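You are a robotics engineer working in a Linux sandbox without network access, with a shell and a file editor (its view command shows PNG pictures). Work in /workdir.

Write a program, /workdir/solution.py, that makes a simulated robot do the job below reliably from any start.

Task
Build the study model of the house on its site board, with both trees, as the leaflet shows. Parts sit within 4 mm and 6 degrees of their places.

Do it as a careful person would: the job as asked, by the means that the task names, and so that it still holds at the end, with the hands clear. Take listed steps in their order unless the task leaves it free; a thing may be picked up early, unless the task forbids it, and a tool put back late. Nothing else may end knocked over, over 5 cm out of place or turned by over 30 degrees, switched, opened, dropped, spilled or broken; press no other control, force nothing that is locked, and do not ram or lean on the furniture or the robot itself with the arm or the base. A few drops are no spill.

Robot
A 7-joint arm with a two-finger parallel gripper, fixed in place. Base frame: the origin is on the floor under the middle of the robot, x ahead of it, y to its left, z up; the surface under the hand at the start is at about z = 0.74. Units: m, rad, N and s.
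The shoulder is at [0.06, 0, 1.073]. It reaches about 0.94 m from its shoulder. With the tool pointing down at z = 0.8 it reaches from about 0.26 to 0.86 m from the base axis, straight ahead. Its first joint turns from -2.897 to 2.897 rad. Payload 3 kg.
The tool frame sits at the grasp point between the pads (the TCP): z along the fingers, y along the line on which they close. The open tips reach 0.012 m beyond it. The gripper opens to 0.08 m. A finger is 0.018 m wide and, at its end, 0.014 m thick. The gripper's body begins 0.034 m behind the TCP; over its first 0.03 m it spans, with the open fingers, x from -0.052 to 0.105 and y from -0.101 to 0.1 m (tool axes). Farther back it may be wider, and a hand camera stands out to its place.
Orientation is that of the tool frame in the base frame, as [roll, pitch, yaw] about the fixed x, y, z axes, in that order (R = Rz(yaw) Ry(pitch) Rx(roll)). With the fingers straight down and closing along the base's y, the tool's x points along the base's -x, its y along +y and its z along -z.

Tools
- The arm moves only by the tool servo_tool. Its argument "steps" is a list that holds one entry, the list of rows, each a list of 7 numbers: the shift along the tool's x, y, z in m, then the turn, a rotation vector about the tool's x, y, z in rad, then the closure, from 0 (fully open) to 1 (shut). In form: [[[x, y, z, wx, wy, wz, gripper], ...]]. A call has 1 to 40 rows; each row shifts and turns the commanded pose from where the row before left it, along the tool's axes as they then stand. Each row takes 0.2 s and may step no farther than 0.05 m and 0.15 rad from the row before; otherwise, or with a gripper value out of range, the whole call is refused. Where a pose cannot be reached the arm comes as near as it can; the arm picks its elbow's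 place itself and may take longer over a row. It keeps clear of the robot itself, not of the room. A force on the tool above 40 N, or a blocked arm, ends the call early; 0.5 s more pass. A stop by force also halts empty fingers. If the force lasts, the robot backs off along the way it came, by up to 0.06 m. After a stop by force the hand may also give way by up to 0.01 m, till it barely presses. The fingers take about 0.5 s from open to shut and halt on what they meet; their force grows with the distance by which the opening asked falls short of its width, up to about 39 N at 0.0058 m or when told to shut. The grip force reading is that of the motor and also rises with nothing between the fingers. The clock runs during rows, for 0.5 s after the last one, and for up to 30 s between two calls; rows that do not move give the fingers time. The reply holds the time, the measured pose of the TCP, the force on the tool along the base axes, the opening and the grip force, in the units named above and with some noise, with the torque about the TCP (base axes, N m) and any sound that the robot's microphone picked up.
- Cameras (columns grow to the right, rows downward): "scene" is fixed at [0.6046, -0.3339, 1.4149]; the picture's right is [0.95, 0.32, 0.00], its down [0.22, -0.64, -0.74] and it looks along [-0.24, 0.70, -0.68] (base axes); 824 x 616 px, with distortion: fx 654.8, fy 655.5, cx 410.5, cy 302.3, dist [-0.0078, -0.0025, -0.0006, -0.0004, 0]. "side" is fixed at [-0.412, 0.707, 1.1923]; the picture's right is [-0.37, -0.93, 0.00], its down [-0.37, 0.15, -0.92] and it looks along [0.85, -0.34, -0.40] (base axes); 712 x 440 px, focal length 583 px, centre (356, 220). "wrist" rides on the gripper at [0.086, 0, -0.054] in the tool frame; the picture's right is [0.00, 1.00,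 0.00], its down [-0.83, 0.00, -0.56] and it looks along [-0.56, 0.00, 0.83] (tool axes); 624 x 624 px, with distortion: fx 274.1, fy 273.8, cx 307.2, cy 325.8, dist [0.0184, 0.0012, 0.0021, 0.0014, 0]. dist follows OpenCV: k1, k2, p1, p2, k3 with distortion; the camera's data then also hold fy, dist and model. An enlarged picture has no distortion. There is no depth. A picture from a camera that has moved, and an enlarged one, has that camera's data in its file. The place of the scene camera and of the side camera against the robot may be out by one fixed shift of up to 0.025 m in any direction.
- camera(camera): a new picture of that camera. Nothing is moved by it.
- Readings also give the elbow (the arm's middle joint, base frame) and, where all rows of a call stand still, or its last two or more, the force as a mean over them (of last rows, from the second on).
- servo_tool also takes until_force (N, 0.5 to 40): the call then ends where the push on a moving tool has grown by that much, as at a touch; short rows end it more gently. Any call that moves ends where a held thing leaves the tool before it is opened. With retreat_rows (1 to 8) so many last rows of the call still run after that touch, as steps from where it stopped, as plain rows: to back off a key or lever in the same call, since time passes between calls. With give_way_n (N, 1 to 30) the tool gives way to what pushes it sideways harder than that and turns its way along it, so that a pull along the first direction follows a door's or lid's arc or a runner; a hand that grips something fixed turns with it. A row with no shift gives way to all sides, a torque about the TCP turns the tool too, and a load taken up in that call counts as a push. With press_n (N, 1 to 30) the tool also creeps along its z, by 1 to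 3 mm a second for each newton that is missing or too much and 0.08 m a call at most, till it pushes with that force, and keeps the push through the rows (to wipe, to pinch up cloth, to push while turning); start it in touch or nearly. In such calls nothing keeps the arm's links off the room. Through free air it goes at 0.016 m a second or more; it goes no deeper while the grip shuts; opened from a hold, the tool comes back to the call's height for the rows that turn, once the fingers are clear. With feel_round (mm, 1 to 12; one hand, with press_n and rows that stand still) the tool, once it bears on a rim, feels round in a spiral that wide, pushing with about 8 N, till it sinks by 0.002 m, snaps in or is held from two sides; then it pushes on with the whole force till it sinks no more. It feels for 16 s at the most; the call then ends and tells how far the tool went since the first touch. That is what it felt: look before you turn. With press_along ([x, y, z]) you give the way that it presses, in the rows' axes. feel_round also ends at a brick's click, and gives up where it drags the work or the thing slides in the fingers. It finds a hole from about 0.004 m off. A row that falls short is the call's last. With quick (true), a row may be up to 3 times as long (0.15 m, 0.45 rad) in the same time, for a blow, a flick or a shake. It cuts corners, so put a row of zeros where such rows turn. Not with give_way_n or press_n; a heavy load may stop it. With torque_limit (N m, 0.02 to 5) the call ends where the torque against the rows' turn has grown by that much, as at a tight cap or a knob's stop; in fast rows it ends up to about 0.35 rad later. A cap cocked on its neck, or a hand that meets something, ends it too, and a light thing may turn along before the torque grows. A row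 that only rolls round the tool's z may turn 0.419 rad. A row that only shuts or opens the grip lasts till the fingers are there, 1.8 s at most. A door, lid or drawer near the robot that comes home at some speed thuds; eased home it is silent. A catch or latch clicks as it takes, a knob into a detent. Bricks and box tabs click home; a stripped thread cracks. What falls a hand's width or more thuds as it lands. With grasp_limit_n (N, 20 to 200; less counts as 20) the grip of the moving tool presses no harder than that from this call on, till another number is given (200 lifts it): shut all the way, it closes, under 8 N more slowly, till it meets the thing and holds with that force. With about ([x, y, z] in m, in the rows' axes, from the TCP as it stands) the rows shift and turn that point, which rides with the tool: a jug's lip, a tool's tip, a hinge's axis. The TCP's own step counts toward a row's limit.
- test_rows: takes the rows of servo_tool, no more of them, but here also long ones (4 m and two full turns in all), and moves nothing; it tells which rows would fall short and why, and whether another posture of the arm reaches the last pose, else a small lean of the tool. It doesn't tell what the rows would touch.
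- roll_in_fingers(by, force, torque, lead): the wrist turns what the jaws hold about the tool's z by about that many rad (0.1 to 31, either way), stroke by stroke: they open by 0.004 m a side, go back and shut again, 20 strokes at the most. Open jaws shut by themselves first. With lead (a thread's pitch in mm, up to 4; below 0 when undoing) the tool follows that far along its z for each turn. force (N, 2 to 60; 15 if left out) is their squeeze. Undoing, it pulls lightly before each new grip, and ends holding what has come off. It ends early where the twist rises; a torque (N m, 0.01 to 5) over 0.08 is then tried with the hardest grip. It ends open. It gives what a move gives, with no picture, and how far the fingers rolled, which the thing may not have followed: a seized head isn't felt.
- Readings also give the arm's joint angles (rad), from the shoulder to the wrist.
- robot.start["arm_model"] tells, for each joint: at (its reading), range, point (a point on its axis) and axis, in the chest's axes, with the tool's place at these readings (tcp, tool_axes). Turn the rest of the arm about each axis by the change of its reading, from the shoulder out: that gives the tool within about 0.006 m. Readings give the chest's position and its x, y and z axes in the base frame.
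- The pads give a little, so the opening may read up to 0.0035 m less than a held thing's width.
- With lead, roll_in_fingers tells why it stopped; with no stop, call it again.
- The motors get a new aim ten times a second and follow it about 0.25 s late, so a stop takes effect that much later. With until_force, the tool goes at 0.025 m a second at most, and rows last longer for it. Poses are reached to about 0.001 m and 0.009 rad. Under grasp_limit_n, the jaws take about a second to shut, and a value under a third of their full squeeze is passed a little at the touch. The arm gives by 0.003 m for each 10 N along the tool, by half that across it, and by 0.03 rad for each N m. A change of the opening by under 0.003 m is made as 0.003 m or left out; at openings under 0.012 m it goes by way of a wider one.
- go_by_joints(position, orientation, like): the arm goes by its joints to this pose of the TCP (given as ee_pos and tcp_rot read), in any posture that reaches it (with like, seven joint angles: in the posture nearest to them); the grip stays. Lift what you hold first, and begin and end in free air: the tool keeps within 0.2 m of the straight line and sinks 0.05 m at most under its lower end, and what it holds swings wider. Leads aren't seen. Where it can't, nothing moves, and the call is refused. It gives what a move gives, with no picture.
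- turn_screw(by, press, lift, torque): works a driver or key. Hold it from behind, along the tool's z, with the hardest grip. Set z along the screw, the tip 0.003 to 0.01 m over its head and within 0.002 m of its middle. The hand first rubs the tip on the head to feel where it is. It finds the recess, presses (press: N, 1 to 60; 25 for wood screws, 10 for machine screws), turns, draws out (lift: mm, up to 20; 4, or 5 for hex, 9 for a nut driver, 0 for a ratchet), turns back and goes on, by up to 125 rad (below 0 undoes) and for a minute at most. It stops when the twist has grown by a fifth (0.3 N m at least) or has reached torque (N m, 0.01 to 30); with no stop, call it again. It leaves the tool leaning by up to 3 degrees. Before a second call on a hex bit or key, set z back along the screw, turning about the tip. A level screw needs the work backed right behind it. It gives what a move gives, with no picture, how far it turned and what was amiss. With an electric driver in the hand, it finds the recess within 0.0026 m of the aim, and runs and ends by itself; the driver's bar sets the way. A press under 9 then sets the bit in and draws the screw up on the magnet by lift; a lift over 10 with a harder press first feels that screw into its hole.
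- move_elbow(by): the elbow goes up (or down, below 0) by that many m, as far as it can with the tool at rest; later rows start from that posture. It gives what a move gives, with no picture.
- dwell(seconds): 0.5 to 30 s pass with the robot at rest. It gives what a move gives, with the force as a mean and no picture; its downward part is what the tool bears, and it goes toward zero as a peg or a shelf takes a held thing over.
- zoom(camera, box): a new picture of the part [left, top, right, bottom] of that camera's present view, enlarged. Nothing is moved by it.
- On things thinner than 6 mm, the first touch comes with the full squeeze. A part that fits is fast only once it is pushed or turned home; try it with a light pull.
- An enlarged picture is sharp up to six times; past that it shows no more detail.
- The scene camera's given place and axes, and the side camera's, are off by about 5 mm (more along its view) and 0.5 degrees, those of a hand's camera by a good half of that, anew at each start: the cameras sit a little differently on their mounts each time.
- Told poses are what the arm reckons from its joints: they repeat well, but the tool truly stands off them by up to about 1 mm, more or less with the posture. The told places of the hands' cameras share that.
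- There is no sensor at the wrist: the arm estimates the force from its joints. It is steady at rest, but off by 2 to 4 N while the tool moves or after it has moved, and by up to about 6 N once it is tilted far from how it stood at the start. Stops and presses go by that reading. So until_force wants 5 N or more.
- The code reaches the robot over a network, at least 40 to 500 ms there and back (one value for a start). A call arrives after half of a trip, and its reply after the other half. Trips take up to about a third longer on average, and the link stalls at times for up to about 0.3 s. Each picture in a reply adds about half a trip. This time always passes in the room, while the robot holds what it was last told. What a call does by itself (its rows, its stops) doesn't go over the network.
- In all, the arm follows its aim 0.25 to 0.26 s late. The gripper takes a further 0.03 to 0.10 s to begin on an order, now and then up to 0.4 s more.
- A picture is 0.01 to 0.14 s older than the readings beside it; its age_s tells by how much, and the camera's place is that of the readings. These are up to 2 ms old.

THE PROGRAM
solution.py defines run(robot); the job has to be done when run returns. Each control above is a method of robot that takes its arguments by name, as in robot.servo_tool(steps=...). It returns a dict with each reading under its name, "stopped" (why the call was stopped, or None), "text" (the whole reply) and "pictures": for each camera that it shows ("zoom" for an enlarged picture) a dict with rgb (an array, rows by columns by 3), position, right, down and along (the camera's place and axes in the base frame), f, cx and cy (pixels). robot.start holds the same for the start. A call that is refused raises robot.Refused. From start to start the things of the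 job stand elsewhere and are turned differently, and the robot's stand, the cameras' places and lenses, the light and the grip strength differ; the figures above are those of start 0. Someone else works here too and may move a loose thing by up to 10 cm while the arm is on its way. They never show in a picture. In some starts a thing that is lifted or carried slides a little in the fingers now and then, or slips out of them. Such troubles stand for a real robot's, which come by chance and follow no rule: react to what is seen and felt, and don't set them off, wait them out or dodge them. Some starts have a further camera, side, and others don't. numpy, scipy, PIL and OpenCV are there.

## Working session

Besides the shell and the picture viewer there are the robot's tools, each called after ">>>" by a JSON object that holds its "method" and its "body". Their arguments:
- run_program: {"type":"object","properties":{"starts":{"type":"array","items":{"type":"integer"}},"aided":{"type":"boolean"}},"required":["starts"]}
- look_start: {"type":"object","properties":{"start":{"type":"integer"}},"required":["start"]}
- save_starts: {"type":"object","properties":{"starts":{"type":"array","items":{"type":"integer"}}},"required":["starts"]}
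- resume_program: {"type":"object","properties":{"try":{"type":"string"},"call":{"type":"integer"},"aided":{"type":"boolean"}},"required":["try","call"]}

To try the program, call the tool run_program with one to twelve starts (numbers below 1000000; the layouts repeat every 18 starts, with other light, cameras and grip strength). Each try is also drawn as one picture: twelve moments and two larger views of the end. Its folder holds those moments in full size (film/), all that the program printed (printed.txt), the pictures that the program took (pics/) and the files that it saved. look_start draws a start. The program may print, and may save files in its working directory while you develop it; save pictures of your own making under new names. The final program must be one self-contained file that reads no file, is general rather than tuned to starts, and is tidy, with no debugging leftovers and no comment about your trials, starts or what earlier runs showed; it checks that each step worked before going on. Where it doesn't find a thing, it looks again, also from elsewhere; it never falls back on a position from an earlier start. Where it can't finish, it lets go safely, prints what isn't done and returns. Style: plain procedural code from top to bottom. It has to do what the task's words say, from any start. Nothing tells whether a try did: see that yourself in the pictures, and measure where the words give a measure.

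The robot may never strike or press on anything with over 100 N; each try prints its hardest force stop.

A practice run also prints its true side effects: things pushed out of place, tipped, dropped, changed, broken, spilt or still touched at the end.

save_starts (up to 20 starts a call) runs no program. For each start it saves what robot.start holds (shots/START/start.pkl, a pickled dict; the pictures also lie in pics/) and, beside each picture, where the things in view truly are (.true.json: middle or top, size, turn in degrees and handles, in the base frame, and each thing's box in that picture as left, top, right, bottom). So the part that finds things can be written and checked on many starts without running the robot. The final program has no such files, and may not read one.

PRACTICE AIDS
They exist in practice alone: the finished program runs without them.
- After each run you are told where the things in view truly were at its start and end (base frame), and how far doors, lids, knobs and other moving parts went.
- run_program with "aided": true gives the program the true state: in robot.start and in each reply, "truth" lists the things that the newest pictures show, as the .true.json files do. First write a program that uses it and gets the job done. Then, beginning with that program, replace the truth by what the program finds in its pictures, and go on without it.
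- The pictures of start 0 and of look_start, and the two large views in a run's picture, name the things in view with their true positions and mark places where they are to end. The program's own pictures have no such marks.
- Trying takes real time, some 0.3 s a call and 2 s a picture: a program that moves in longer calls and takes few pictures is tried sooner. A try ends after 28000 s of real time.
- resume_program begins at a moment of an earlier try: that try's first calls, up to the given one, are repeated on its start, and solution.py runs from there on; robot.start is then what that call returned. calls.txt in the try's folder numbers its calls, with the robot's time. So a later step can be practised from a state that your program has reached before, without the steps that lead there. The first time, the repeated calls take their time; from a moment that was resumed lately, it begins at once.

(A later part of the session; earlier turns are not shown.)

```bash
cd /workdir; cat src/f_see.py src/g_find.py
```

```text
# ---------------------------------------------------------------- taking pictures

def told_camera(picture):
    axes = np.c_[picture["right"], picture["down"], picture["along"]]
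    return pose(Rotation.from_matrix(axes).as_matrix(), picture["position"])


def bare_view(job, name, picture):
    chain = [job["hand_link"], job["mount"]] if name == "wrist" else [job["fixed"][name]]
    return {"name": name, "chain": chain, "f": picture["f"], "centre": np.array([picture["cx"], picture["cy"]]) - 0.5,
            "size": picture["rgb"].shape[:2], "robot": robot_solids(job)}


def look(job, name, points=None):
    """A list with a new view of that camera, enlarged round the points; it is empty if they are out of sight."""
    whole = bare_view(job, name, job["robot"].start["pictures"][name])
    size = np.array(whole["size"][::-1])
    box = np.r_[0, 0, size]
    if points is not None:
        pixels = project(whole, points)[0]
        pixels = pixels[in_picture(whole, pixels)]
        if not len(pixels):
            return []
        extent = size * np.clip(((np.ptp(pixels, axis=0) + 24) / size).max(), 1 / 6, 1)
        corner = np.clip((pixels.min(0) + pixels.max(0) - extent) / 2, 0, size - extent)
        box = np.r_[corner, corner + extent]
    reply = job["robot"].zoom(camera=name, box=[int(edge) for edge in box])
    picture = reply["pictures"]["zoom"]
    if name == "wrist":
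        told = told_camera(picture) @ inv(job["told_mount"])
        told[:3, 3] = (told[:3, 3] + job["hand"][:3, 3]) / 2
        job["hand"] = told
        job["hand_link"].update(link(told, HAND_SIGMA))
    view = bare_view(job, name, picture)
    if name != "wrist":
        view["chain"].append(link(np.eye(4), (0.3 * MM, 0.3 * MM, 0, 0.0005, 0.0005, 0.0005)))
    view["image"] = picture["rgb"].astype(np.float32) / 255
    if points is None:
        job["casts"][name] = colour_cast(view["image"])
    view["cast"] = job["casts"][name]
    job["count"] = view["number"] = job.get("count", 0) + 1; job["truth"] = reply.get("truth")  #dbg
    return [view]


def view_links(views):
    """For each view, the link that takes up the error in its camera's place."""
    return [view["chain"][view["name"] != "wrist"] for view in views]


def around(thing, margin):
    """The corners of the thing's bounds, grown by the margin."""
    return apply(where(thing), solid(SHAPES[thing["kind"]]["bounds"] + [[-margin], [margin]])["corners"])


# ---------------------------------------------------------------- finding things

def hues(rgb):
    return np.log(rgb + np.float32(0.03)) @ TO_HUES


def colour_cast(image):
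    """The colour that the board would have in this picture, judged by the green table."""
    colours = hues(image[::4, ::4]).reshape(-1, 3)
    green = colours[(colours[:, 0] < -0.09) & (colours[:, 1] < -0.04)]
    return np.median(green, axis=0) - COLOURS["table"][:3] if len(green) > 500 else np.array([0.13, -0.24, -0.45])


def likeness(view, rgb, colour):
    """How well colours in a view match a colour of the kit, from 0 to 1. Burnt-out channels may be any brighter."""
    model = np.array(list(COLOURS.values()), np.float32)[colour]
    wanted = model[..., :3] + np.float32(view["cast"])
    miss = np.log(rgb + np.float32(0.03)) - wanted @ inv(TO_HUES)
    burnt = rgb > 0.92
    shade = np.maximum(np.maximum(miss[..., :1], miss[..., 1:2]), miss[..., 2:])
    shade = np.where(burnt[..., :1] & burnt[..., 1:2] & burnt[..., 2:], np.maximum(shade, 0), shade)
    miss = np.where(burnt, shade, miss) @ TO_HUES / model[..., 3:]
    return 1 / (1 + (np.einsum("...i,...i", miss, miss) / 6) ** 3)


def known(job):
    return [thing for thing in job["things"] if thing["found"]]


def colour_match(views, thing, others):
    """How well the colours on the thing's visible faces match the kit's, from 0 to 1."""
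    skin, T, matches = SHAPES[thing["kind"]]["skin"], where(thing), [0.7]
    points = apply(T, skin[:, :3])
    for view in views:
        eye, pixels = where(view)[:3, 3], project(view, points)[0]
        keep = ((unit(eye - points) * (skin[:, 3:6] @ T[:3, :3].T)).sum(1) > 0.25) & in_picture(view, pixels)
        keep[keep] = ~hidden(eye, points[keep], solids_for(view, thing, others))
        matches += list(likeness(view, sample(view["image"], pixels[None])[0][keep], skin[keep, 6].astype(int)))
    return min(1.0, np.mean(matches) / 0.7)


def agreement(views, thing, others):
    """How well the views' edges bear out the thing's pose, from 0 to 1, and what share of its edges they show."""
    edges = [np.array([[0, 0.3]])]
    for view in views:
        line = outline(view, thing, others)
        if len(line["local"]):
            find_edges(view, line, 1.5 * MM)
            tolerance = np.hypot(1.0, 0.5 * MM * line["scale"])[:, None]
            needed = np.maximum(0.03, line["strength"].max(1, keepdims=True) / 2.5)
            hits = (np.minimum(line["strength"] / needed, 1) ** 2 / (1 + (line["offsets"] / tolerance) ** 4)).max(1)
            burnt = sample(view["image"], line["pixels"][None])[0].min(1) > 0.92
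            weights = np.maximum(np.bincount(line["edge"])[line["edge"]], 4) ** -0.5
            edges.append(np.c_[hits, weights][(line["vague"] == 0) & ~(burnt & (hits < 0.8))])
    hits, weights = np.vstack(edges).T
    return float(np.average(hits, weights=weights)), max(map(len, edges)) / len(SHAPES[thing["kind"]]["edges"])


def silhouette(view, lumps):
    """A mask of the pixels that convex lumps of points cover."""
    mask = np.zeros(view["size"], np.uint8)
    for lump in lumps:
        pixels, depth = project(view, lump)
        if depth.min() > 1 * MM:
            cv2.fillConvexPoly(mask, cv2.convexHull(np.clip(pixels, -9999, 9999).round().astype(np.int32)), 1)
    return cv2.dilate(mask, np.ones((3, 3), np.uint8)) > 0


def strange_edges(job, view):
    """For each pixel, how near it is to sharp edges that belong to no known thing, from 0 to 1."""
    def slope(blur):
        smooth = cv2.GaussianBlur(view["image"], (0, 0), blur)
        return np.hypot(*(norm(cv2.Sobel(smooth, -1, k, 1 - k), axis=2) for k in (0, 1)))

    camera = where(view)
    millimetre = MM * view["f"] * abs(camera[2, 2]) / (camera[2, 3] - job["table"])
    fine, coarse = (slope(factor * max(0.7, 0.6 * millimetre)) for factor in (1, 2.5))
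    edges = np.clip((fine - 1.2 * coarse) / (2 * np.quantile(fine, 0.3) + 0.004) - 0.8, 0, 1)
    for thing in known(job):
        line = outline(view, thing, known(job))
        for pixel, scale in zip(line["pixels"].round().astype(int).tolist(), line["scale"]):
            cv2.circle(edges, pixel, round(1.5 + 2 * MM * scale), 0, -1)
    return np.minimum(6 * cv2.GaussianBlur(edges, (0, 0), 4 * millimetre), 1)


def backdrop(job, view):
    """For each pixel: how far the known things account for it, and the height below which they may hide a thing."""
    accounted, heights = np.zeros((2, *view["size"]), np.float32)
    for thing in known(job):
        for colour, lumps in SHAPES[thing["kind"]]["lumps"].items():
            mask = silhouette(view, [apply(where(thing), lump) for lump in lumps])
            match = likeness(view, view["image"][mask], list(COLOURS).index(colour))
            accounted[mask] = np.maximum(accounted[mask], match)
            heights[mask] = np.maximum(heights[mask], (match > 0.5) * around(thing, 0)[:, 2].max())
    if "covered" not in view:
        rows, columns = np.mgrid[2:view["size"][0]:4, 2:view["size"][1]:4]
        rays = np.c_[(np.c_[columns.ravel(), rows.ravel()] - view["centre"]) / view["f"], np.ones(rows.size)]
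        robot = hidden(where(view)[:3, 3], apply(where(view), 2 * rays), view["robot"]).reshape(rows.shape)
        view["covered"] = cv2.resize(robot.astype(np.float32), view["size"][::-1]) > 0.3
        view["strange"] = strange_edges(job, view)
        view["table"] = likeness(view, view["image"], TABLE)
    return accounted * (1 - view["strange"]), heights + np.float32(9) * view["covered"]


def probes(shape, step):
    """Points just inside and just outside of a shape, with their colours and their weights in a search."""
    edges = shape["edges"][shape["edges"][:, 12] > 0]
    round_skin = shape["skin"][np.abs(shape["skin"][:, 3:6]).max(1) < 0.99]
    outer = np.vstack([np.c_[edges[:, :3] + step * (edges[:, 6:9] + edges[:, 9:12]), edges[:, 13]],
                       np.c_[round_skin[:, :3] + 1.4 * step * round_skin[:, 3:6], round_skin[:, 6]]])
    outer = outer[~inside(shape, outer[:, :3], step / 2)]
    inner = np.c_[shape["skin"][:, :3] - 1.5 * MM * shape["skin"][:, 3:6], shape["skin"][:, 6]]
    shares = {colour: np.sqrt(np.mean(inner[:, 3] == colour)) for colour in np.unique(inner[:, 3])}
    rows = []
    for colour, share in shares.items():
        for points, sign in ((inner, 1), (outer, -1)):
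            chosen = np.random.default_rng(0).permutation(points[points[:, 3] == colour])[:int(110 * share) + 4]
            rows += [np.r_[row, sign * share / sum(shares.values()) / len(chosen)] for row in chosen]
    return np.array(rows)


def evidence(view, accounted, heights, colour):
    """For each pixel: how much it speaks for the colour, how much it has to say, and above which height."""
    own = likeness(view, view["image"], colour) * (1 - accounted)
    weight = np.minimum(own + view["table"] + 0.25 + 0.5 * accounted, 1)
    return np.dstack([cv2.blur(np.dstack([weight * own, weight]), (3, 3)), heights])


def top_grid(job, cell):
    """The corner of a grid over the table, and a mask of its cells that lie on the top."""
    corner = job["top"].min(0) - 0.1
    mask = np.zeros(((job["top"].max(0) + 0.1 - corner) / cell).astype(int), np.uint8)
    return corner, cv2.fillConvexPoly(mask, ((job["top"] - corner) / cell)[:, ::-1].astype(np.int32), 1)


def level_map(views, evidences, corner, cell, size, height):
    """How far the views agree on a colour in each cell of a level grid."""
    plane = np.array([[0, cell, corner[0]], [cell, 0, corner[1]], [0, 0, height], [0, 0, 1]])
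    total = np.zeros((*size, 2), np.float32)
    for view, image in zip(views, evidences):
        lens = np.array([[view["f"], 0, view["centre"][0]], [0, view["f"], view["centre"][1]], [0, 0, 1]])
        votes = cv2.warpPerspective(image, lens @ inv(where(view))[:3] @ plane, size[::-1],
                                    flags=cv2.WARP_INVERSE_MAP | cv2.INTER_LINEAR)
        total += votes[..., :2] * (votes[..., 2:] < height)
    return ((total[..., 0] + 0.1) / (total[..., 1] + 0.3)) ** 2


def find_top(job, views):
    """Learns the outline of the table's top."""
    cell = 5 * MM
    corner, mask = top_grid(job, cell)
    evidences = [evidence(view, *backdrop(job, view), TABLE) for view in views]
    green = level_map(views, evidences, corner, cell, mask.shape, job["table"]) > 0.5
    green = cv2.morphologyEx(green.astype(np.uint8), cv2.MORPH_OPEN, np.ones((7, 7), np.uint8))
    if green.sum() * cell ** 2 > 0.2:
        job["top"] = cv2.convexHull(np.argwhere(green).astype(np.int32))[:, 0] * cell + corner


def search(job, kind, views, stances, count):
    """The likeliest poses of a thing, by where the views agree on its colours.

    A stance is a pose over the table and the angle by which that may be turned about the vertical.
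    """
    shape = SHAPES[kind]
    cell = float(np.clip(np.median(np.ptp(shape["bounds"], axis=0)) / 22, 3.5 * MM, 10 * MM))
    corner, top = top_grid(job, cell)
    rows = probes(shape, 1.3 * cell)
    colours = rows[:, 3].astype(int)
    evidences = {colour: [evidence(view, *backdrop(job, view), colour) for view in views] for colour in set(colours)}

    @functools.lru_cache(maxsize=None)
    def layer(colour, level):
        return level_map(views, evidences[colour], corner, cell, top.shape, job["table"] + level * cell)

    results = []
    for rest, sweep in stances:
        centre = apply(rest, shape["centre"])
        rest = shift(-centre[0], -centre[1]) @ rest
        points = apply(rest, rows[:, :3]) / cell
        stack = [layer(colour, round(level)).ravel() for colour, level in zip(colours, points[:, 2])]
        presence = np.max([layer(colour, round(centre[2] / cell)) for colour in evidences], axis=0)
        seeds = np.flatnonzero(cv2.dilate(presence, np.ones((7, 7), np.uint8)) * top > 0.3)
        places = np.c_[np.unravel_index(seeds, top.shape)] * cell + corner
        for yaw in spaced(0, sweep, 1.3 / norm(points[:, :2], axis=1).max()) if len(seeds) else ():
            offsets = apply(turn(z=yaw), points)[:, :2].round().astype(int) @ [top.shape[1], 1]
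            score = sum(weight * one.take(seeds + offset, mode="clip")
                        for one, offset, weight in zip(stack, offsets, rows[:, 4].tolist()))
            for _ in range(3):
                best = score.argmax()
                results.append((score[best], shift(*places[best], job["table"]) @ turn(z=yaw) @ rest))
                score[np.abs(places - places[best]).max(1) < 0.03] = -1
    return best_few(kind, results, count, 4 * cell)


def search_freely(job, kind, views, middle, radius):
    """The likeliest poses of a thing that may lie any way round near a place: a swarm of guesses climbs the evidence."""
    shape, cell, random = SHAPES[kind], 3 * MM, np.random.default_rng(0)
    corner, size = np.r_[middle[:2] - radius, job["table"] - 2 * cell], (int(2 * radius / cell),) * 2
    rows = probes(shape, 1.5 * cell)
    colours, layers = np.unique(rows[:, 3].astype(int), return_inverse=True)
    grid = []
    for colour in colours:
        evidences = [evidence(view, *backdrop(job, view), colour) for view in views]
        grid.append(np.dstack([level_map(views, evidences, corner, cell, size, corner[2] + k * cell) * (k > 1)
                               for k in range(60)]))
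    grid = np.array(grid)
    chances = grid.max(0).astype(float).ravel() ** 4
    places = np.c_[np.unravel_index(random.choice(len(chances), 1500, p=chances / chances.sum()), grid.shape[1:])] * 1.0
    turns, scores = Rotation.random(1500, 0).as_matrix(), np.full(1500, -1.0)
    for spread in np.geomspace(0.5, 0.03, 90):
        new_turns = Rotation.from_rotvec(random.normal(0, spread, (1500, 3))).as_matrix() @ turns
        new_places = places + random.normal(0, 0.5 * spread * shape["radius"] / cell, (1500, 3))
        cells = (new_turns @ (rows[:, :3] - shape["centre"]).T / cell + new_places[..., None]).round().astype(int)
        new_scores = grid.take(np.ravel_multi_index((layers, *cells.transpose(1, 0, 2)), grid.shape, "clip")) @ rows[:, 4]
        better = new_scores > scores
        turns[better], places[better], scores[better] = new_turns[better], new_places[better], new_scores[better]
    poses = [pose(R, corner + place * cell) @ shift(*-shape["centre"]) for R, place in zip(turns, places)]
    return best_few(kind, zip(scores, poses), 8, 3 * cell)


def best_few(kind, results, count, distance):
    """Of pairs of a score and a pose, the best poses that lie well apart."""
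    chosen = []
    for score, T in sorted(results, key=lambda result: -result[0]):
        if score > 0.08 and len(chosen) < count and all(apart(kind, T, other) > distance for other in chosen):
            chosen.append(T)
            SCORES.append(round(float(score), 2))  #dbg
    return chosen


def twins(kind, T):
    """The poses in which a thing looks just as it does in this one."""
    count = SHAPES[kind]["symmetry"]
    return [T @ turn(z=2 * PI * k / count) for k in range(count)]


def apart(kind, T, other):
    """How far a thing's corners lie from each other in two poses, at the most."""
    corners = solid(SHAPES[kind]["bounds"])["corners"]
    return min(norm(apply(twin, corners) - apply(other, corners), axis=1).max() for twin in twins(kind, T))


def set_pose(thing, T, sigma=ON_A_TOP, base=(), anchor=None):
    """Sets a thing's pose. It rides on the base chain, and fits move it about the anchor."""
    anchor = shift(*apply(T, SHAPES[thing["kind"]]["centre"])) if anchor is None else anchor
    thing["link"].update(link(inv(where({"chain": base})) @ anchor, sigma))
    thing["offset"].update(link(inv(anchor) @ T))
    thing["chain"] = [*base, thing["link"], thing["offset"]]


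def overlaps(job, thing):
    """Tells whether the thing would share its room with the table or with a known thing."""
    shape = SHAPES[thing["kind"]]
    core = apply(where(thing), shape["skin"][::5, :3] - 2 * MM * shape["skin"][::5, 3:6])
    return core[:, 2].min() < job["table"] - 2 * MM or any(
        inside(SHAPES[other["kind"]], apply(inv(where(other)), core)).mean() > 0.05
        for other in known(job) if other is not thing)


def best_views(views, thing, others, count):
    """The views that show the most of the thing."""
    worth = [np.sqrt(outline(view, thing, others)["scale"]).sum() for view in views]
    return [views[k] for k in np.argsort(worth)[::-1][:count] if worth[k] > 0]


def try_pose(job, thing, views, T, sigma, reach):
    """Fits the thing from a pose that is out by up to the reach (mm). Returns how well its edges fit, and where."""
    set_pose(thing, T, sigma)
    views = best_views(views, thing, known(job), 3 + (sigma == ANYHOW))
    fit(views, [thing], [thing["link"]], known(job), [step for step in (20, 12, 7, 4, 2.5, 1.5) if step <= reach])
    return agreement(views, thing, known(job))[0], where(thing)


def try_guess(job, thing, views, T, sigma, reach):
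    """Like try_pose, for a place where the thing has not been seen yet: colours, room and past errors count too."""
    score, T = try_pose(job, thing, views, T, sigma, reach)
    views = best_views(views, thing, known(job), 3) if score > 0.3 else []
    refuted = any(kind == thing["kind"] and apart(kind, T, other) < 3 * MM for kind, other in job["refuted"])
    if agreement(views[:1], thing, known(job))[1] < 0.07 or overlaps(job, thing):
        return 0.0, T
    return score * colour_match(views, thing, known(job)) - 0.15 * refuted, T


def follow(job, thing, views):
    """Fits a thing afresh where it was last seen. Tells whether it is still there."""
    before = where(thing)
    score, T = try_pose(job, thing, views, before, NEAR_A_TOP, 4)
    for sigma in (NEAR_A_TOP, ANYHOW):
        if score < 0.75:
            score, T = max((score + 0.05, T), try_pose(job, thing, views, before, sigma, 7), key=lambda result: result[0])
    note(job, "follow", thing["kind"], score, to_six(inv(before) @ T) * 1000)  #dbg
    thing["found"] = score > 0.6
    set_pose(thing, T if thing["found"] else before)
    return thing["found"]


def best_fit(job, thing, views, guesses, sigma=ON_A_TOP):
    """Fits the thing from each guess, and leaves it in the pose that is borne out best. Tells whether that will do."""
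    shape, results = SHAPES[thing["kind"]], []
    before = where(thing) if thing["chain"] else None
    for reach, T in itertools.product((4, max(7, shape["radius"] / MM / 4)), guesses):
        if not results or max(score for score, _ in results) < 0.88:
            results.append(try_guess(job, thing, views, T, sigma, reach))
    score, T = max(results, key=lambda result: result[0], default=(0, None))
    flips = [turn(z=PI)] * (shape["symmetry"] == 1) + [turn(x=PI), turn(y=PI), np.eye(4)] * (sigma == ANYHOW)
    for flip in flips if score > 0.3 else ():
        results.append(try_guess(job, thing, views, T @ shift(*shape["middle"]) @ flip @ shift(*-shape["middle"]), sigma, 7))
    score, T = max(results, key=lambda result: result[0], default=(0, None))
    if results: note(job, "fit", thing["kind"], SCORES[:3], np.sort([r[0] for r in results])[::-1][:3], T[:3, 3] * 1000, "up", T[2, :3]); SCORES.clear()  #dbg
    thing["score"] = score  #dbg
    thing["found"] = score > (0.55 if thing["kind"] in FURNISHINGS else SURE)
    if thing["found"] or before is not None:
        set_pose(thing, T if thing["found"] else before)
    else:
        thing["chain"] = []
    return thing["found"]


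def rack_places(job, kind):
    """The poses in which a known rack would hold a part of this kind, or a rack of this kind the known parts."""
    places = []
    for (rack, ending, x, y), other in itertools.product(RACK_SLOTS, known(job)):
        slot = shift(x * MM, y * MM, RACK_FLOOR)
        if other["kind"] == rack and kind.endswith(ending):
            places.append(where(other) @ slot)
        elif kind == rack and other["kind"].endswith(ending) and where(other)[2, 3] > job["table"] + 3 * MM:
            places += [twin @ inv(slot) for twin in twins(other["kind"], where(other))]
    return sorted(places, key=lambda T: -sum(apart(kind, T, other) < 0.015 for other in places))[:5]


def find(job, thing, views, sigma=ON_A_TOP):
    """Looks for a thing all over the views."""
    kind, shape = thing["kind"], SHAPES[thing["kind"]]
    if kind == "leaflet":
        facing = turn(z=to_polar(job, where(job["board"]))[0] - PI / 2 - 1.0) @ shift(z=2 * MM) @ turn(x=LEAFLET_LEAN)
        return best_fit(job, thing, views, search(job, kind, views, [(facing, 2.0)], 4))
    if best_fit(job, thing, views, rack_places(job, kind)):
        return True
    levels = (0, RACK_FLOOR) if kind.endswith(("wall", "column")) else (0,)
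    guesses = [search(job, kind, views, [(shift(z=level), 2 * PI / shape["symmetry"])], 4) for level in levels]
    return best_fit(job, thing, views, sum(guesses, []), sigma)


def look_down_from(job, bearing, distance, roll, lean=0.0, points=None):
    """Takes the hand high over the table and returns a list with the wrist camera's view from there."""
    goal = from_polar(job, bearing, np.clip(distance, 0.34, 0.66), job["table"] + 0.31, roll, 0.0, lean)
    return look(job, "wrist", points) if travel(job, goal) else []


def find_board(job):
    """Looks from above wherever the fixed cameras suggest a board, and then all along the table."""
    board, places = job["board"], []
    for name in job["fixed"]:
        places += [to_polar(job, T)[:2] for T in search(job, board["kind"], look(job, name), [(np.eye(4), 2 * PI)], 1)]
    start = to_polar(job, job["hand"])
    places += [(start[0] + offset, 0.5) for offset in (0.0, 0.5, -0.5)]
    for bearing, distance in places:
        views = look_down_from(job, bearing, distance - 0.08, 0.0)
        if views and find(job, board, views, (0.01, 0.01, 0.005, 0.01, 0.01, 0.15)):
            return
    raise RuntimeError("the site board was not found")


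def calibrate_wrist(job):
    """Views the board from four sides to learn how the wrist camera sits. Returns the wide views taken meanwhile."""
    board, wide, close = job["board"], [], []
    bearing, distance = to_polar(job, where(board))[:2]
    for roll, lean, back in ((0.0, 0.0, 0.06), (PI / 2, 0.3, 0.04), (-PI / 2, 0.3, 0.04), (-PI, 0.0, 0.02)):
        views = look_down_from(job, bearing + back * np.sin(roll) / distance, distance - back * np.cos(roll), roll, lean)
        wide += views
        close += look(job, "wrist", around(board, 5 * MM)) if views else []
    results = []
    for T in [shift(*where(board)[:2, 3], job["table"]) @ turn(z=yaw_of(where(board)) + half) for half in (0, PI)]:
        for one in [job["mount"]] + [view["chain"][0] for view in close]:
            one["T"] = one["prior"]
        set_pose(board, T, (0.01, 0.01, 0.3 * MM, 0, 0, 0.1))
        fit(close, [board], [job["mount"], board["link"]], [], (8, 5, 3))
        fit(close, [board], [job["mount"], board["link"]] + [view["chain"][0] for view in close], [], (2, 1.5))
        results.append((agreement(close, board, [])[0], where(board), job["mount"]["T"]))
    _, T, job["mount"]["T"] = max(results, key=lambda result: result[0])
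    job["table"] = T[2, 3]
    set_pose(board, T)
    fit(close, [board], [board["link"]] + [view["chain"][0] for view in close], [], (2, 1.5))
    note(job, "mount", to_six(inv(job["mount"]["prior"]) @ job["mount"]["T"]) * 1000, "table", job["table"] * 1000, np.array([r[0] for r in results]))  #dbg
    dump(job, "calib", close)  #dbg
    return wide


def calibrate_fixed(job):
    """Learns how the fixed cameras truly sit, by the known things. A camera is trusted once the board fits well."""
    board = job["board"]
    for name, camera in job["fixed"].items():
        views, results = look(job, name, around(board, 0.06)), []
        offsets = [np.zeros(3)] if name in job["trusted"] else [np.zeros(3), *0.013 * ring(6), *0.026 * ring(12)]
        for T in [camera["T"] @ shift(*offset) for offset in offsets]:
            camera["T"] = T
            fit(views, known(job), [camera], known(job), (3, 2, 1.5) if name in job["trusted"] else (12, 8, 5, 3, 2, 1.5))
            score, seen = agreement(views, board, known(job))
            results.append((score * (seen > 0.15), camera["T"]))
            if score > 0.93:
                break
        score, camera["T"] = max(results, key=lambda result: result[0])
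        if score > 0.85:
            job["trusted"].add(name)
        note(job, name, to_six(inv(camera["prior"]) @ camera["T"]) * 1000, np.array([r[0] for r in results]))  #dbg


def fixed_views(job, points=None, names=("scene", "side")):
    """New views of those fixed cameras whose true place is known."""
    return [view for name in names if name in job["trusted"] for view in look(job, name, points)]


def survey(job):
    """Finds the board, learns the cameras' places by it, and looks for all the other things."""
    find_board(job)
    views = calibrate_wrist(job)
    calibrate_fixed(job)
    bearing = to_polar(job, where(job["board"]))[0]
    for offset in (-0.55, 0.55):
        views += look_down_from(job, bearing + offset, 0.55, 0.0) + fixed_views(job, names=["scene"])
    dump(job, "survey", views)  #dbg
    find_top(job, views)
    for thing in 2 * job["things"]:
        if not thing["found"]:
            find(job, thing, views)
    calibrate_fixed(job)


def new_thing(kind):
    return {"kind": kind, "link": {}, "offset": {}, "chain": [], "found": False, "step": None, "stood aside": False}


def new_job(robot):
    start = robot.start
    hand = pose(Rotation.from_euler("xyz", start["tcp_rot"]).as_matrix(), start["ee_pos"])
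    mount = inv(hand) @ told_camera(start["pictures"]["wrist"])
    shoulder = np.add(start["chest position"], start["arm_model"]["point"][1])
    things = [new_thing(kind) for kind in ("site board", *FURNISHINGS, *PARTS)]
    job = {"robot": robot, "things": things, "board": things[0], "held": None, "table": TABLE_HEIGHT,
           "shoulder": shoulder, "top": shoulder[:2] + ring(16)[:, :2],
           "rolls": np.array(start["arm_model"]["range"][6]), "aim": hand, "aim_doubt": np.eye(6), "closure": 0.0,
           "told_mount": mount, "mount": link(mount, [4 * MM] * 3 + [0.008] * 3), "casts": {}, "trusted": set(), "refuted": [],
           "trouble": "no hold brings the part to its seat",
           "fixed": {name: link(told_camera(picture), [0.02] * 3 + [0.01] * 3)
                     for name, picture in start["pictures"].items() if name != "wrist"}}
    right = unit(np.multiply(start["pictures"]["scene"]["right"], [1, 1, 0]))
    job["axes"] = np.array([right, np.cross(UP, right)])
    take_reading(job, start)
    return job
```

```bash
cd /workdir; cat src/h_hold.py
```

```text
# ---------------------------------------------------------------- choosing a hold

def face_holds(shape, axis, low, high, swings):
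    """The holds on one pair of parallel faces, which only the soft pads may touch: the tool's poses and their costs."""
    runs = [[(low + high) / 2] if k == axis else spaced(*shape["bounds"][:, k], MM) for k in range(3)]
    points = np.array(list(itertools.product(*runs)))

    def sides(margin):
        across = np.eye(3)[axis] * ((high - low) / 2 + margin)
        return inside(shape, points + across).astype(int) + inside(shape, points - across)

    points = points[sides(-2 * MM) > 0]
    jutting = sides(0.2 * MM) > 0
    faces = (sides(-0.2 * MM) == 2) & ~jutting
    centre = np.where(np.arange(3) == axis, (low + high) / 2, shape["centre"])
    tools, shares = [], []
    for frame in pose(np.roll(np.eye(3), 1 - axis, axis=1), centre) @ swings:
        x, _, z = apply(inv(frame), points).T
        for side in np.arange(-12, 13) * max(2 * MM, np.abs(x).max() / 12):
            deepest = (z - 15.7 * MM * jutting)[np.abs(x - side) < 10 * MM].min(initial=1) + 1.5 * MM
            on_pad = z[faces & (np.abs(x - side) < 8 * MM)]
            for depth in deepest - np.array([0, 2, 4, 6]) * MM:
                share = np.sum(on_pad < depth + 11.5 * MM) / PAD_AREA
                if share > 0.14:
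                    tools.append(frame @ shift(side, 0, depth))
                    shares.append(share)
    tools, shares = np.reshape(tools, (-1, 4, 4)), np.array(shares)
    lever = norm(tools[:, :3, 3] - shape["centre"], axis=1) + norm(tools[:, :2, 3] - shape["centre"][:2], axis=1)
    return tools, 0.3 / shares - 1.7 * shares + lever / 0.08 - 0.7 * np.log(1 + faces.sum())


@functools.lru_cache(maxsize=None)
def holds(kind):
    """All ways to hold a part: the tool's poses in the part's frame, the widths, and how poor each hold is."""
    shape, found = SHAPES[kind], []
    swings = np.array([turn(y=k * PI / 24) @ turn(z=flip) for k in range(48) for flip in (0, PI)])
    for height, radius in shape["balls"]:
        tools = np.concatenate([twin @ swings @ shift(z=-5.5 * MM) for twin in twins(kind, shift(z=height))])
        found.append((tools, np.full(len(tools), 2 * radius), np.zeros(len(tools))))
    boxes = [*shape["boxes"], shape["bounds"]] if len(shape["boxes"]) else []
    for axis, low, high in sorted({(axis, *box[:, axis].round(5)) for box in boxes for axis in range(3)}):
        if high - low < WIDEST - PLAY:
            tools, costs = face_holds(shape, axis, low, high, swings)
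            found.append((tools, np.full(len(tools), high - low), costs))
    tools, widths, costs = (np.concatenate(column) for column in zip(*found))
    return tools, widths, costs - costs.min()


def ramp(value, easy, limit):
    """A cost that grows from 0 at the easy value to 1 at the limit, and is infinite beyond."""
    share = np.maximum((value - easy) / (limit - easy), 0)
    return np.where(share > 1, np.inf, share ** 2)


def awkwardness(job, tools, widths):
    """How badly each of many tool poses suits the arm; infinite out of reach, or where the hand meets the table."""
    polar = to_polar(job, tools)
    flange = tools[:, :3, 3] - 0.212 * tools[:, :3, 2] - job["shoulder"]
    along = (flange * tools[:, :3, 2]).sum(1)
    stretch = np.hypot(along, norm(np.cross(flange, tools[:, :3, 2]), axis=1) - 0.088)
    spare_roll = np.ptp(job["rolls"]) / 2 - np.abs(polar[:, 3] - job["rolls"].mean())
    lean = np.arccos(np.clip(-tools[:, 2, 2], -1, 1))
    lowest = (tools[:, 2, 3] + (tools[:, 2, :3] @ hand_shape(0.0)["corners"].T).min(1)
              - np.abs(tools[:, 2, 1]) * (widths + PLAY) / 2)
    return (3 * lean + ramp(lean, 0.5, 1.1) + ramp(stretch, 0.66, 0.715) + ramp(stretch, 0.22, 0.14)
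            + ramp(spare_roll, 0.5, 0.1) + np.where(lowest < job["table"] + (-MM if job["held"] else 1.5 * MM), np.inf, 0))


def crowding(points, own_points, tool, width):
    """How near the hand comes to other things when it stands round a part; infinite where it would touch."""
    hand = hand_shape(round(width + PLAY, 3))
    if gap(own_points, hand, tool, 2 * MM) < 1.5 * MM:
        return np.inf
    return 2 * float(ramp(gap(points, hand, tool, 10 * MM), 10 * MM, 1.2 * MM))


def blindness(job, tool, backdrop):
    """How much of the held part the cameras would not see in this tool pose, or not see before the bare table."""
    part = job["held"]
    points = apply(tool @ inv(job["hand_link"]["T"]) @ where(part), SHAPES[part["kind"]]["skin"][::7, :3])
    solids = [(SHAPES[thing["kind"]], where(thing), 4 * MM * backdrop) for thing in known(job) if thing is not part]
    solids.append((hand_shape(round(part["width"], 3)), tool, 0))
    shares = []
    for camera in [tool @ job["mount"]["T"]] + [job["fixed"][name]["T"] for name in job["trusted"]]:
        eye = camera[:3, 3]
        ends = eye + (points - eye) * np.clip((job["table"] - eye[2]) / (points[:, 2:] - eye[2]), 1, 5 if backdrop else 1)
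        aside = abs(unit(eye - tool[:3, 3]) @ tool[:3, 1])
        shares.append((1 - hidden(eye, ends, solids).mean()) * (min(1, 0.1 + 2 * aside) if backdrop and shares else 1))
    return 1.7 - shares[0] - 0.7 * max(shares[1:], default=0)


def prospects(job, kind, targets):
    """For each target pose, how awkward the further moves between them would be until the part stands upright."""
    values = np.array([0.0 if T[2, 2] > 0.9 else 99.0 for T in targets])
    if values.any():
        grips, widths, costs = holds(kind)
        table = np.array([awkwardness(dict(job, held=None), T @ grips, widths) for T in targets])
        for _ in range(3):
            values = np.minimum(values, 2 + (table + costs + (table + values[:, None]).min(0)).min(1))
    return values


def choose_hold(job, part, targets, without=()):
    """The best hold by which the part gets to one of the target poses: its grip, width and target, or None."""
    T, own = where(part), SHAPES[part["kind"]]["points"][:0 if job["held"] else None]
    if job["held"]:
        grips, widths, costs = (inv(T) @ job["hand_link"]["T"])[None], np.array([part["width"]]), np.zeros(1)
    else:
        grips, widths, costs = holds(part["kind"])
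        costs = costs + awkwardness(job, T @ grips, widths)
        grips, widths, costs = (column[np.isfinite(costs)] for column in (grips, widths, costs))
    totals = np.array([costs + awkwardness(job, target @ grips, widths) + later
                       for target, later in zip(targets, prospects(job, part["kind"], targets))])
    points = obstacles(job, [part, *without])
    near = [points[norm(points[:, :2] - place[:2, 3], axis=1) < 0.3] for place in [*targets, T]]
    taken, put = {0} if job["held"] else set(), set()
    for _ in range(4000 if totals.size else 0):
        t, g = np.unravel_index(totals.argmin(), totals.shape)
        start, end = T @ grips[g], targets[t] @ grips[g]
        if not np.isfinite(totals[t, g]):
            break
        if g not in taken:
            taken.add(g)
            totals[:, g] += crowding(near[-1], apply(T, own), start, widths[g])
        elif (t, g) not in put:
            put.add((t, g))
            totals[t, g] += crowding(near[t], apply(targets[t], own), end, widths[g])
            totals[t, g] += blindness(job, shift(z=HOVER) @ end, False) if job["held"] else 0
        else:
            alike = np.einsum("nij,ij->n", grips[:, :3, :3], grips[g, :3, :3]) > 2.99
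            way = [] if job["held"] else route(job, job["aim"], start) + [shift(z=0.1) @ start]
            if way and not in_reach(job, way):
                totals[:, alike] = np.inf
            elif not in_reach(job, way + route(job, way[-1] if way else job["aim"], end)):
                totals[t, alike] = np.inf
            else:
                note(job, "hold", part["kind"], len(taken), len(put), totals[t, g], "at", grips[g][:3, 3] * 1000, "w", widths[g] * 1000, "pick", to_polar(job, start)[[1, 3, 4, 5]], "put", to_polar(job, end)[[1, 3, 4, 5]])  #dbg
                return {"grip": grips[g], "width": widths[g], "target": targets[t], "cost": totals[t, g]}
    note(job, "NO HOLD", part["kind"], totals.shape, len(taken), len(put))  #dbg
    return None


def free_spots(job, part):
    """Poses on bare stretches of the table in which the part can be set aside."""
    cell, shape = 0.01, SHAPES[part["kind"]]
    corner, bare = top_grid(job, cell)
    cells = ((obstacles(job, [job["held"]])[:, :2] - corner) / cell).astype(int)
    bare[tuple(cells[np.all((cells >= 0) & (cells < bare.shape), axis=1)].T)] = 0
    places = np.argwhere(bare) * cell + corner
    room = cv2.distanceTransform(bare, cv2.DIST_L2, 5)[bare > 0] * cell
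    worth = np.minimum(room, 0.13) - 0.3 * np.maximum(np.abs(norm(places - job["shoulder"][:2], axis=1) - 0.5) - 0.15, 0)
    points, spots = obstacles(job, [part]), []
    for _ in range(4):
        place = places[worth.argmax()]
        worth[norm(places - place, axis=1) < 0.1] = -1
        for rest, k in itertools.product(rests_of(part["kind"]), range(8)):
            spots.append(shift(*place, job["table"]) @ turn(z=k * PI / 4) @ rest)
    return [T for T in spots if gap(points, solid(shape["bounds"]), T) > 0.02 and all(
        cv2.pointPolygonTest(np.float32(job["top"]), point[:2].tolist(), False) > 0
        for point in apply(T, solid(shape["bounds"])["corners"]))]


def rests_of(kind):
    """The ways in which a part rests safely on a level top, with its centre over the origin."""
    shape, rests = SHAPES[kind], []
    tips = [np.eye(4), turn(x=PI / 2), turn(x=PI)]
    tips += [turn(y=PI / 2)] * (shape["symmetry"] < 4) + [turn(x=-PI / 2), turn(y=-PI / 2)] * (shape["symmetry"] < 2)
    for height, radius in shape["balls"]:
        tips = [np.eye(4), turn(x=np.arccos((radius - shape["rods"][0, 2]) / height))]
    for tip in tips @ shift(*-shape["centre"]):
        points = apply(tip, shape["points"])
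        depth = -points[:, 2].min()
        sole = points[points[:, 2] < MM - depth, :2]
        if len(shape["balls"]) or min(*sole.max(0), *-sole.min(0)) > 0.05 * depth:
            rests.append(shift(z=depth) @ tip)
    return rests
```

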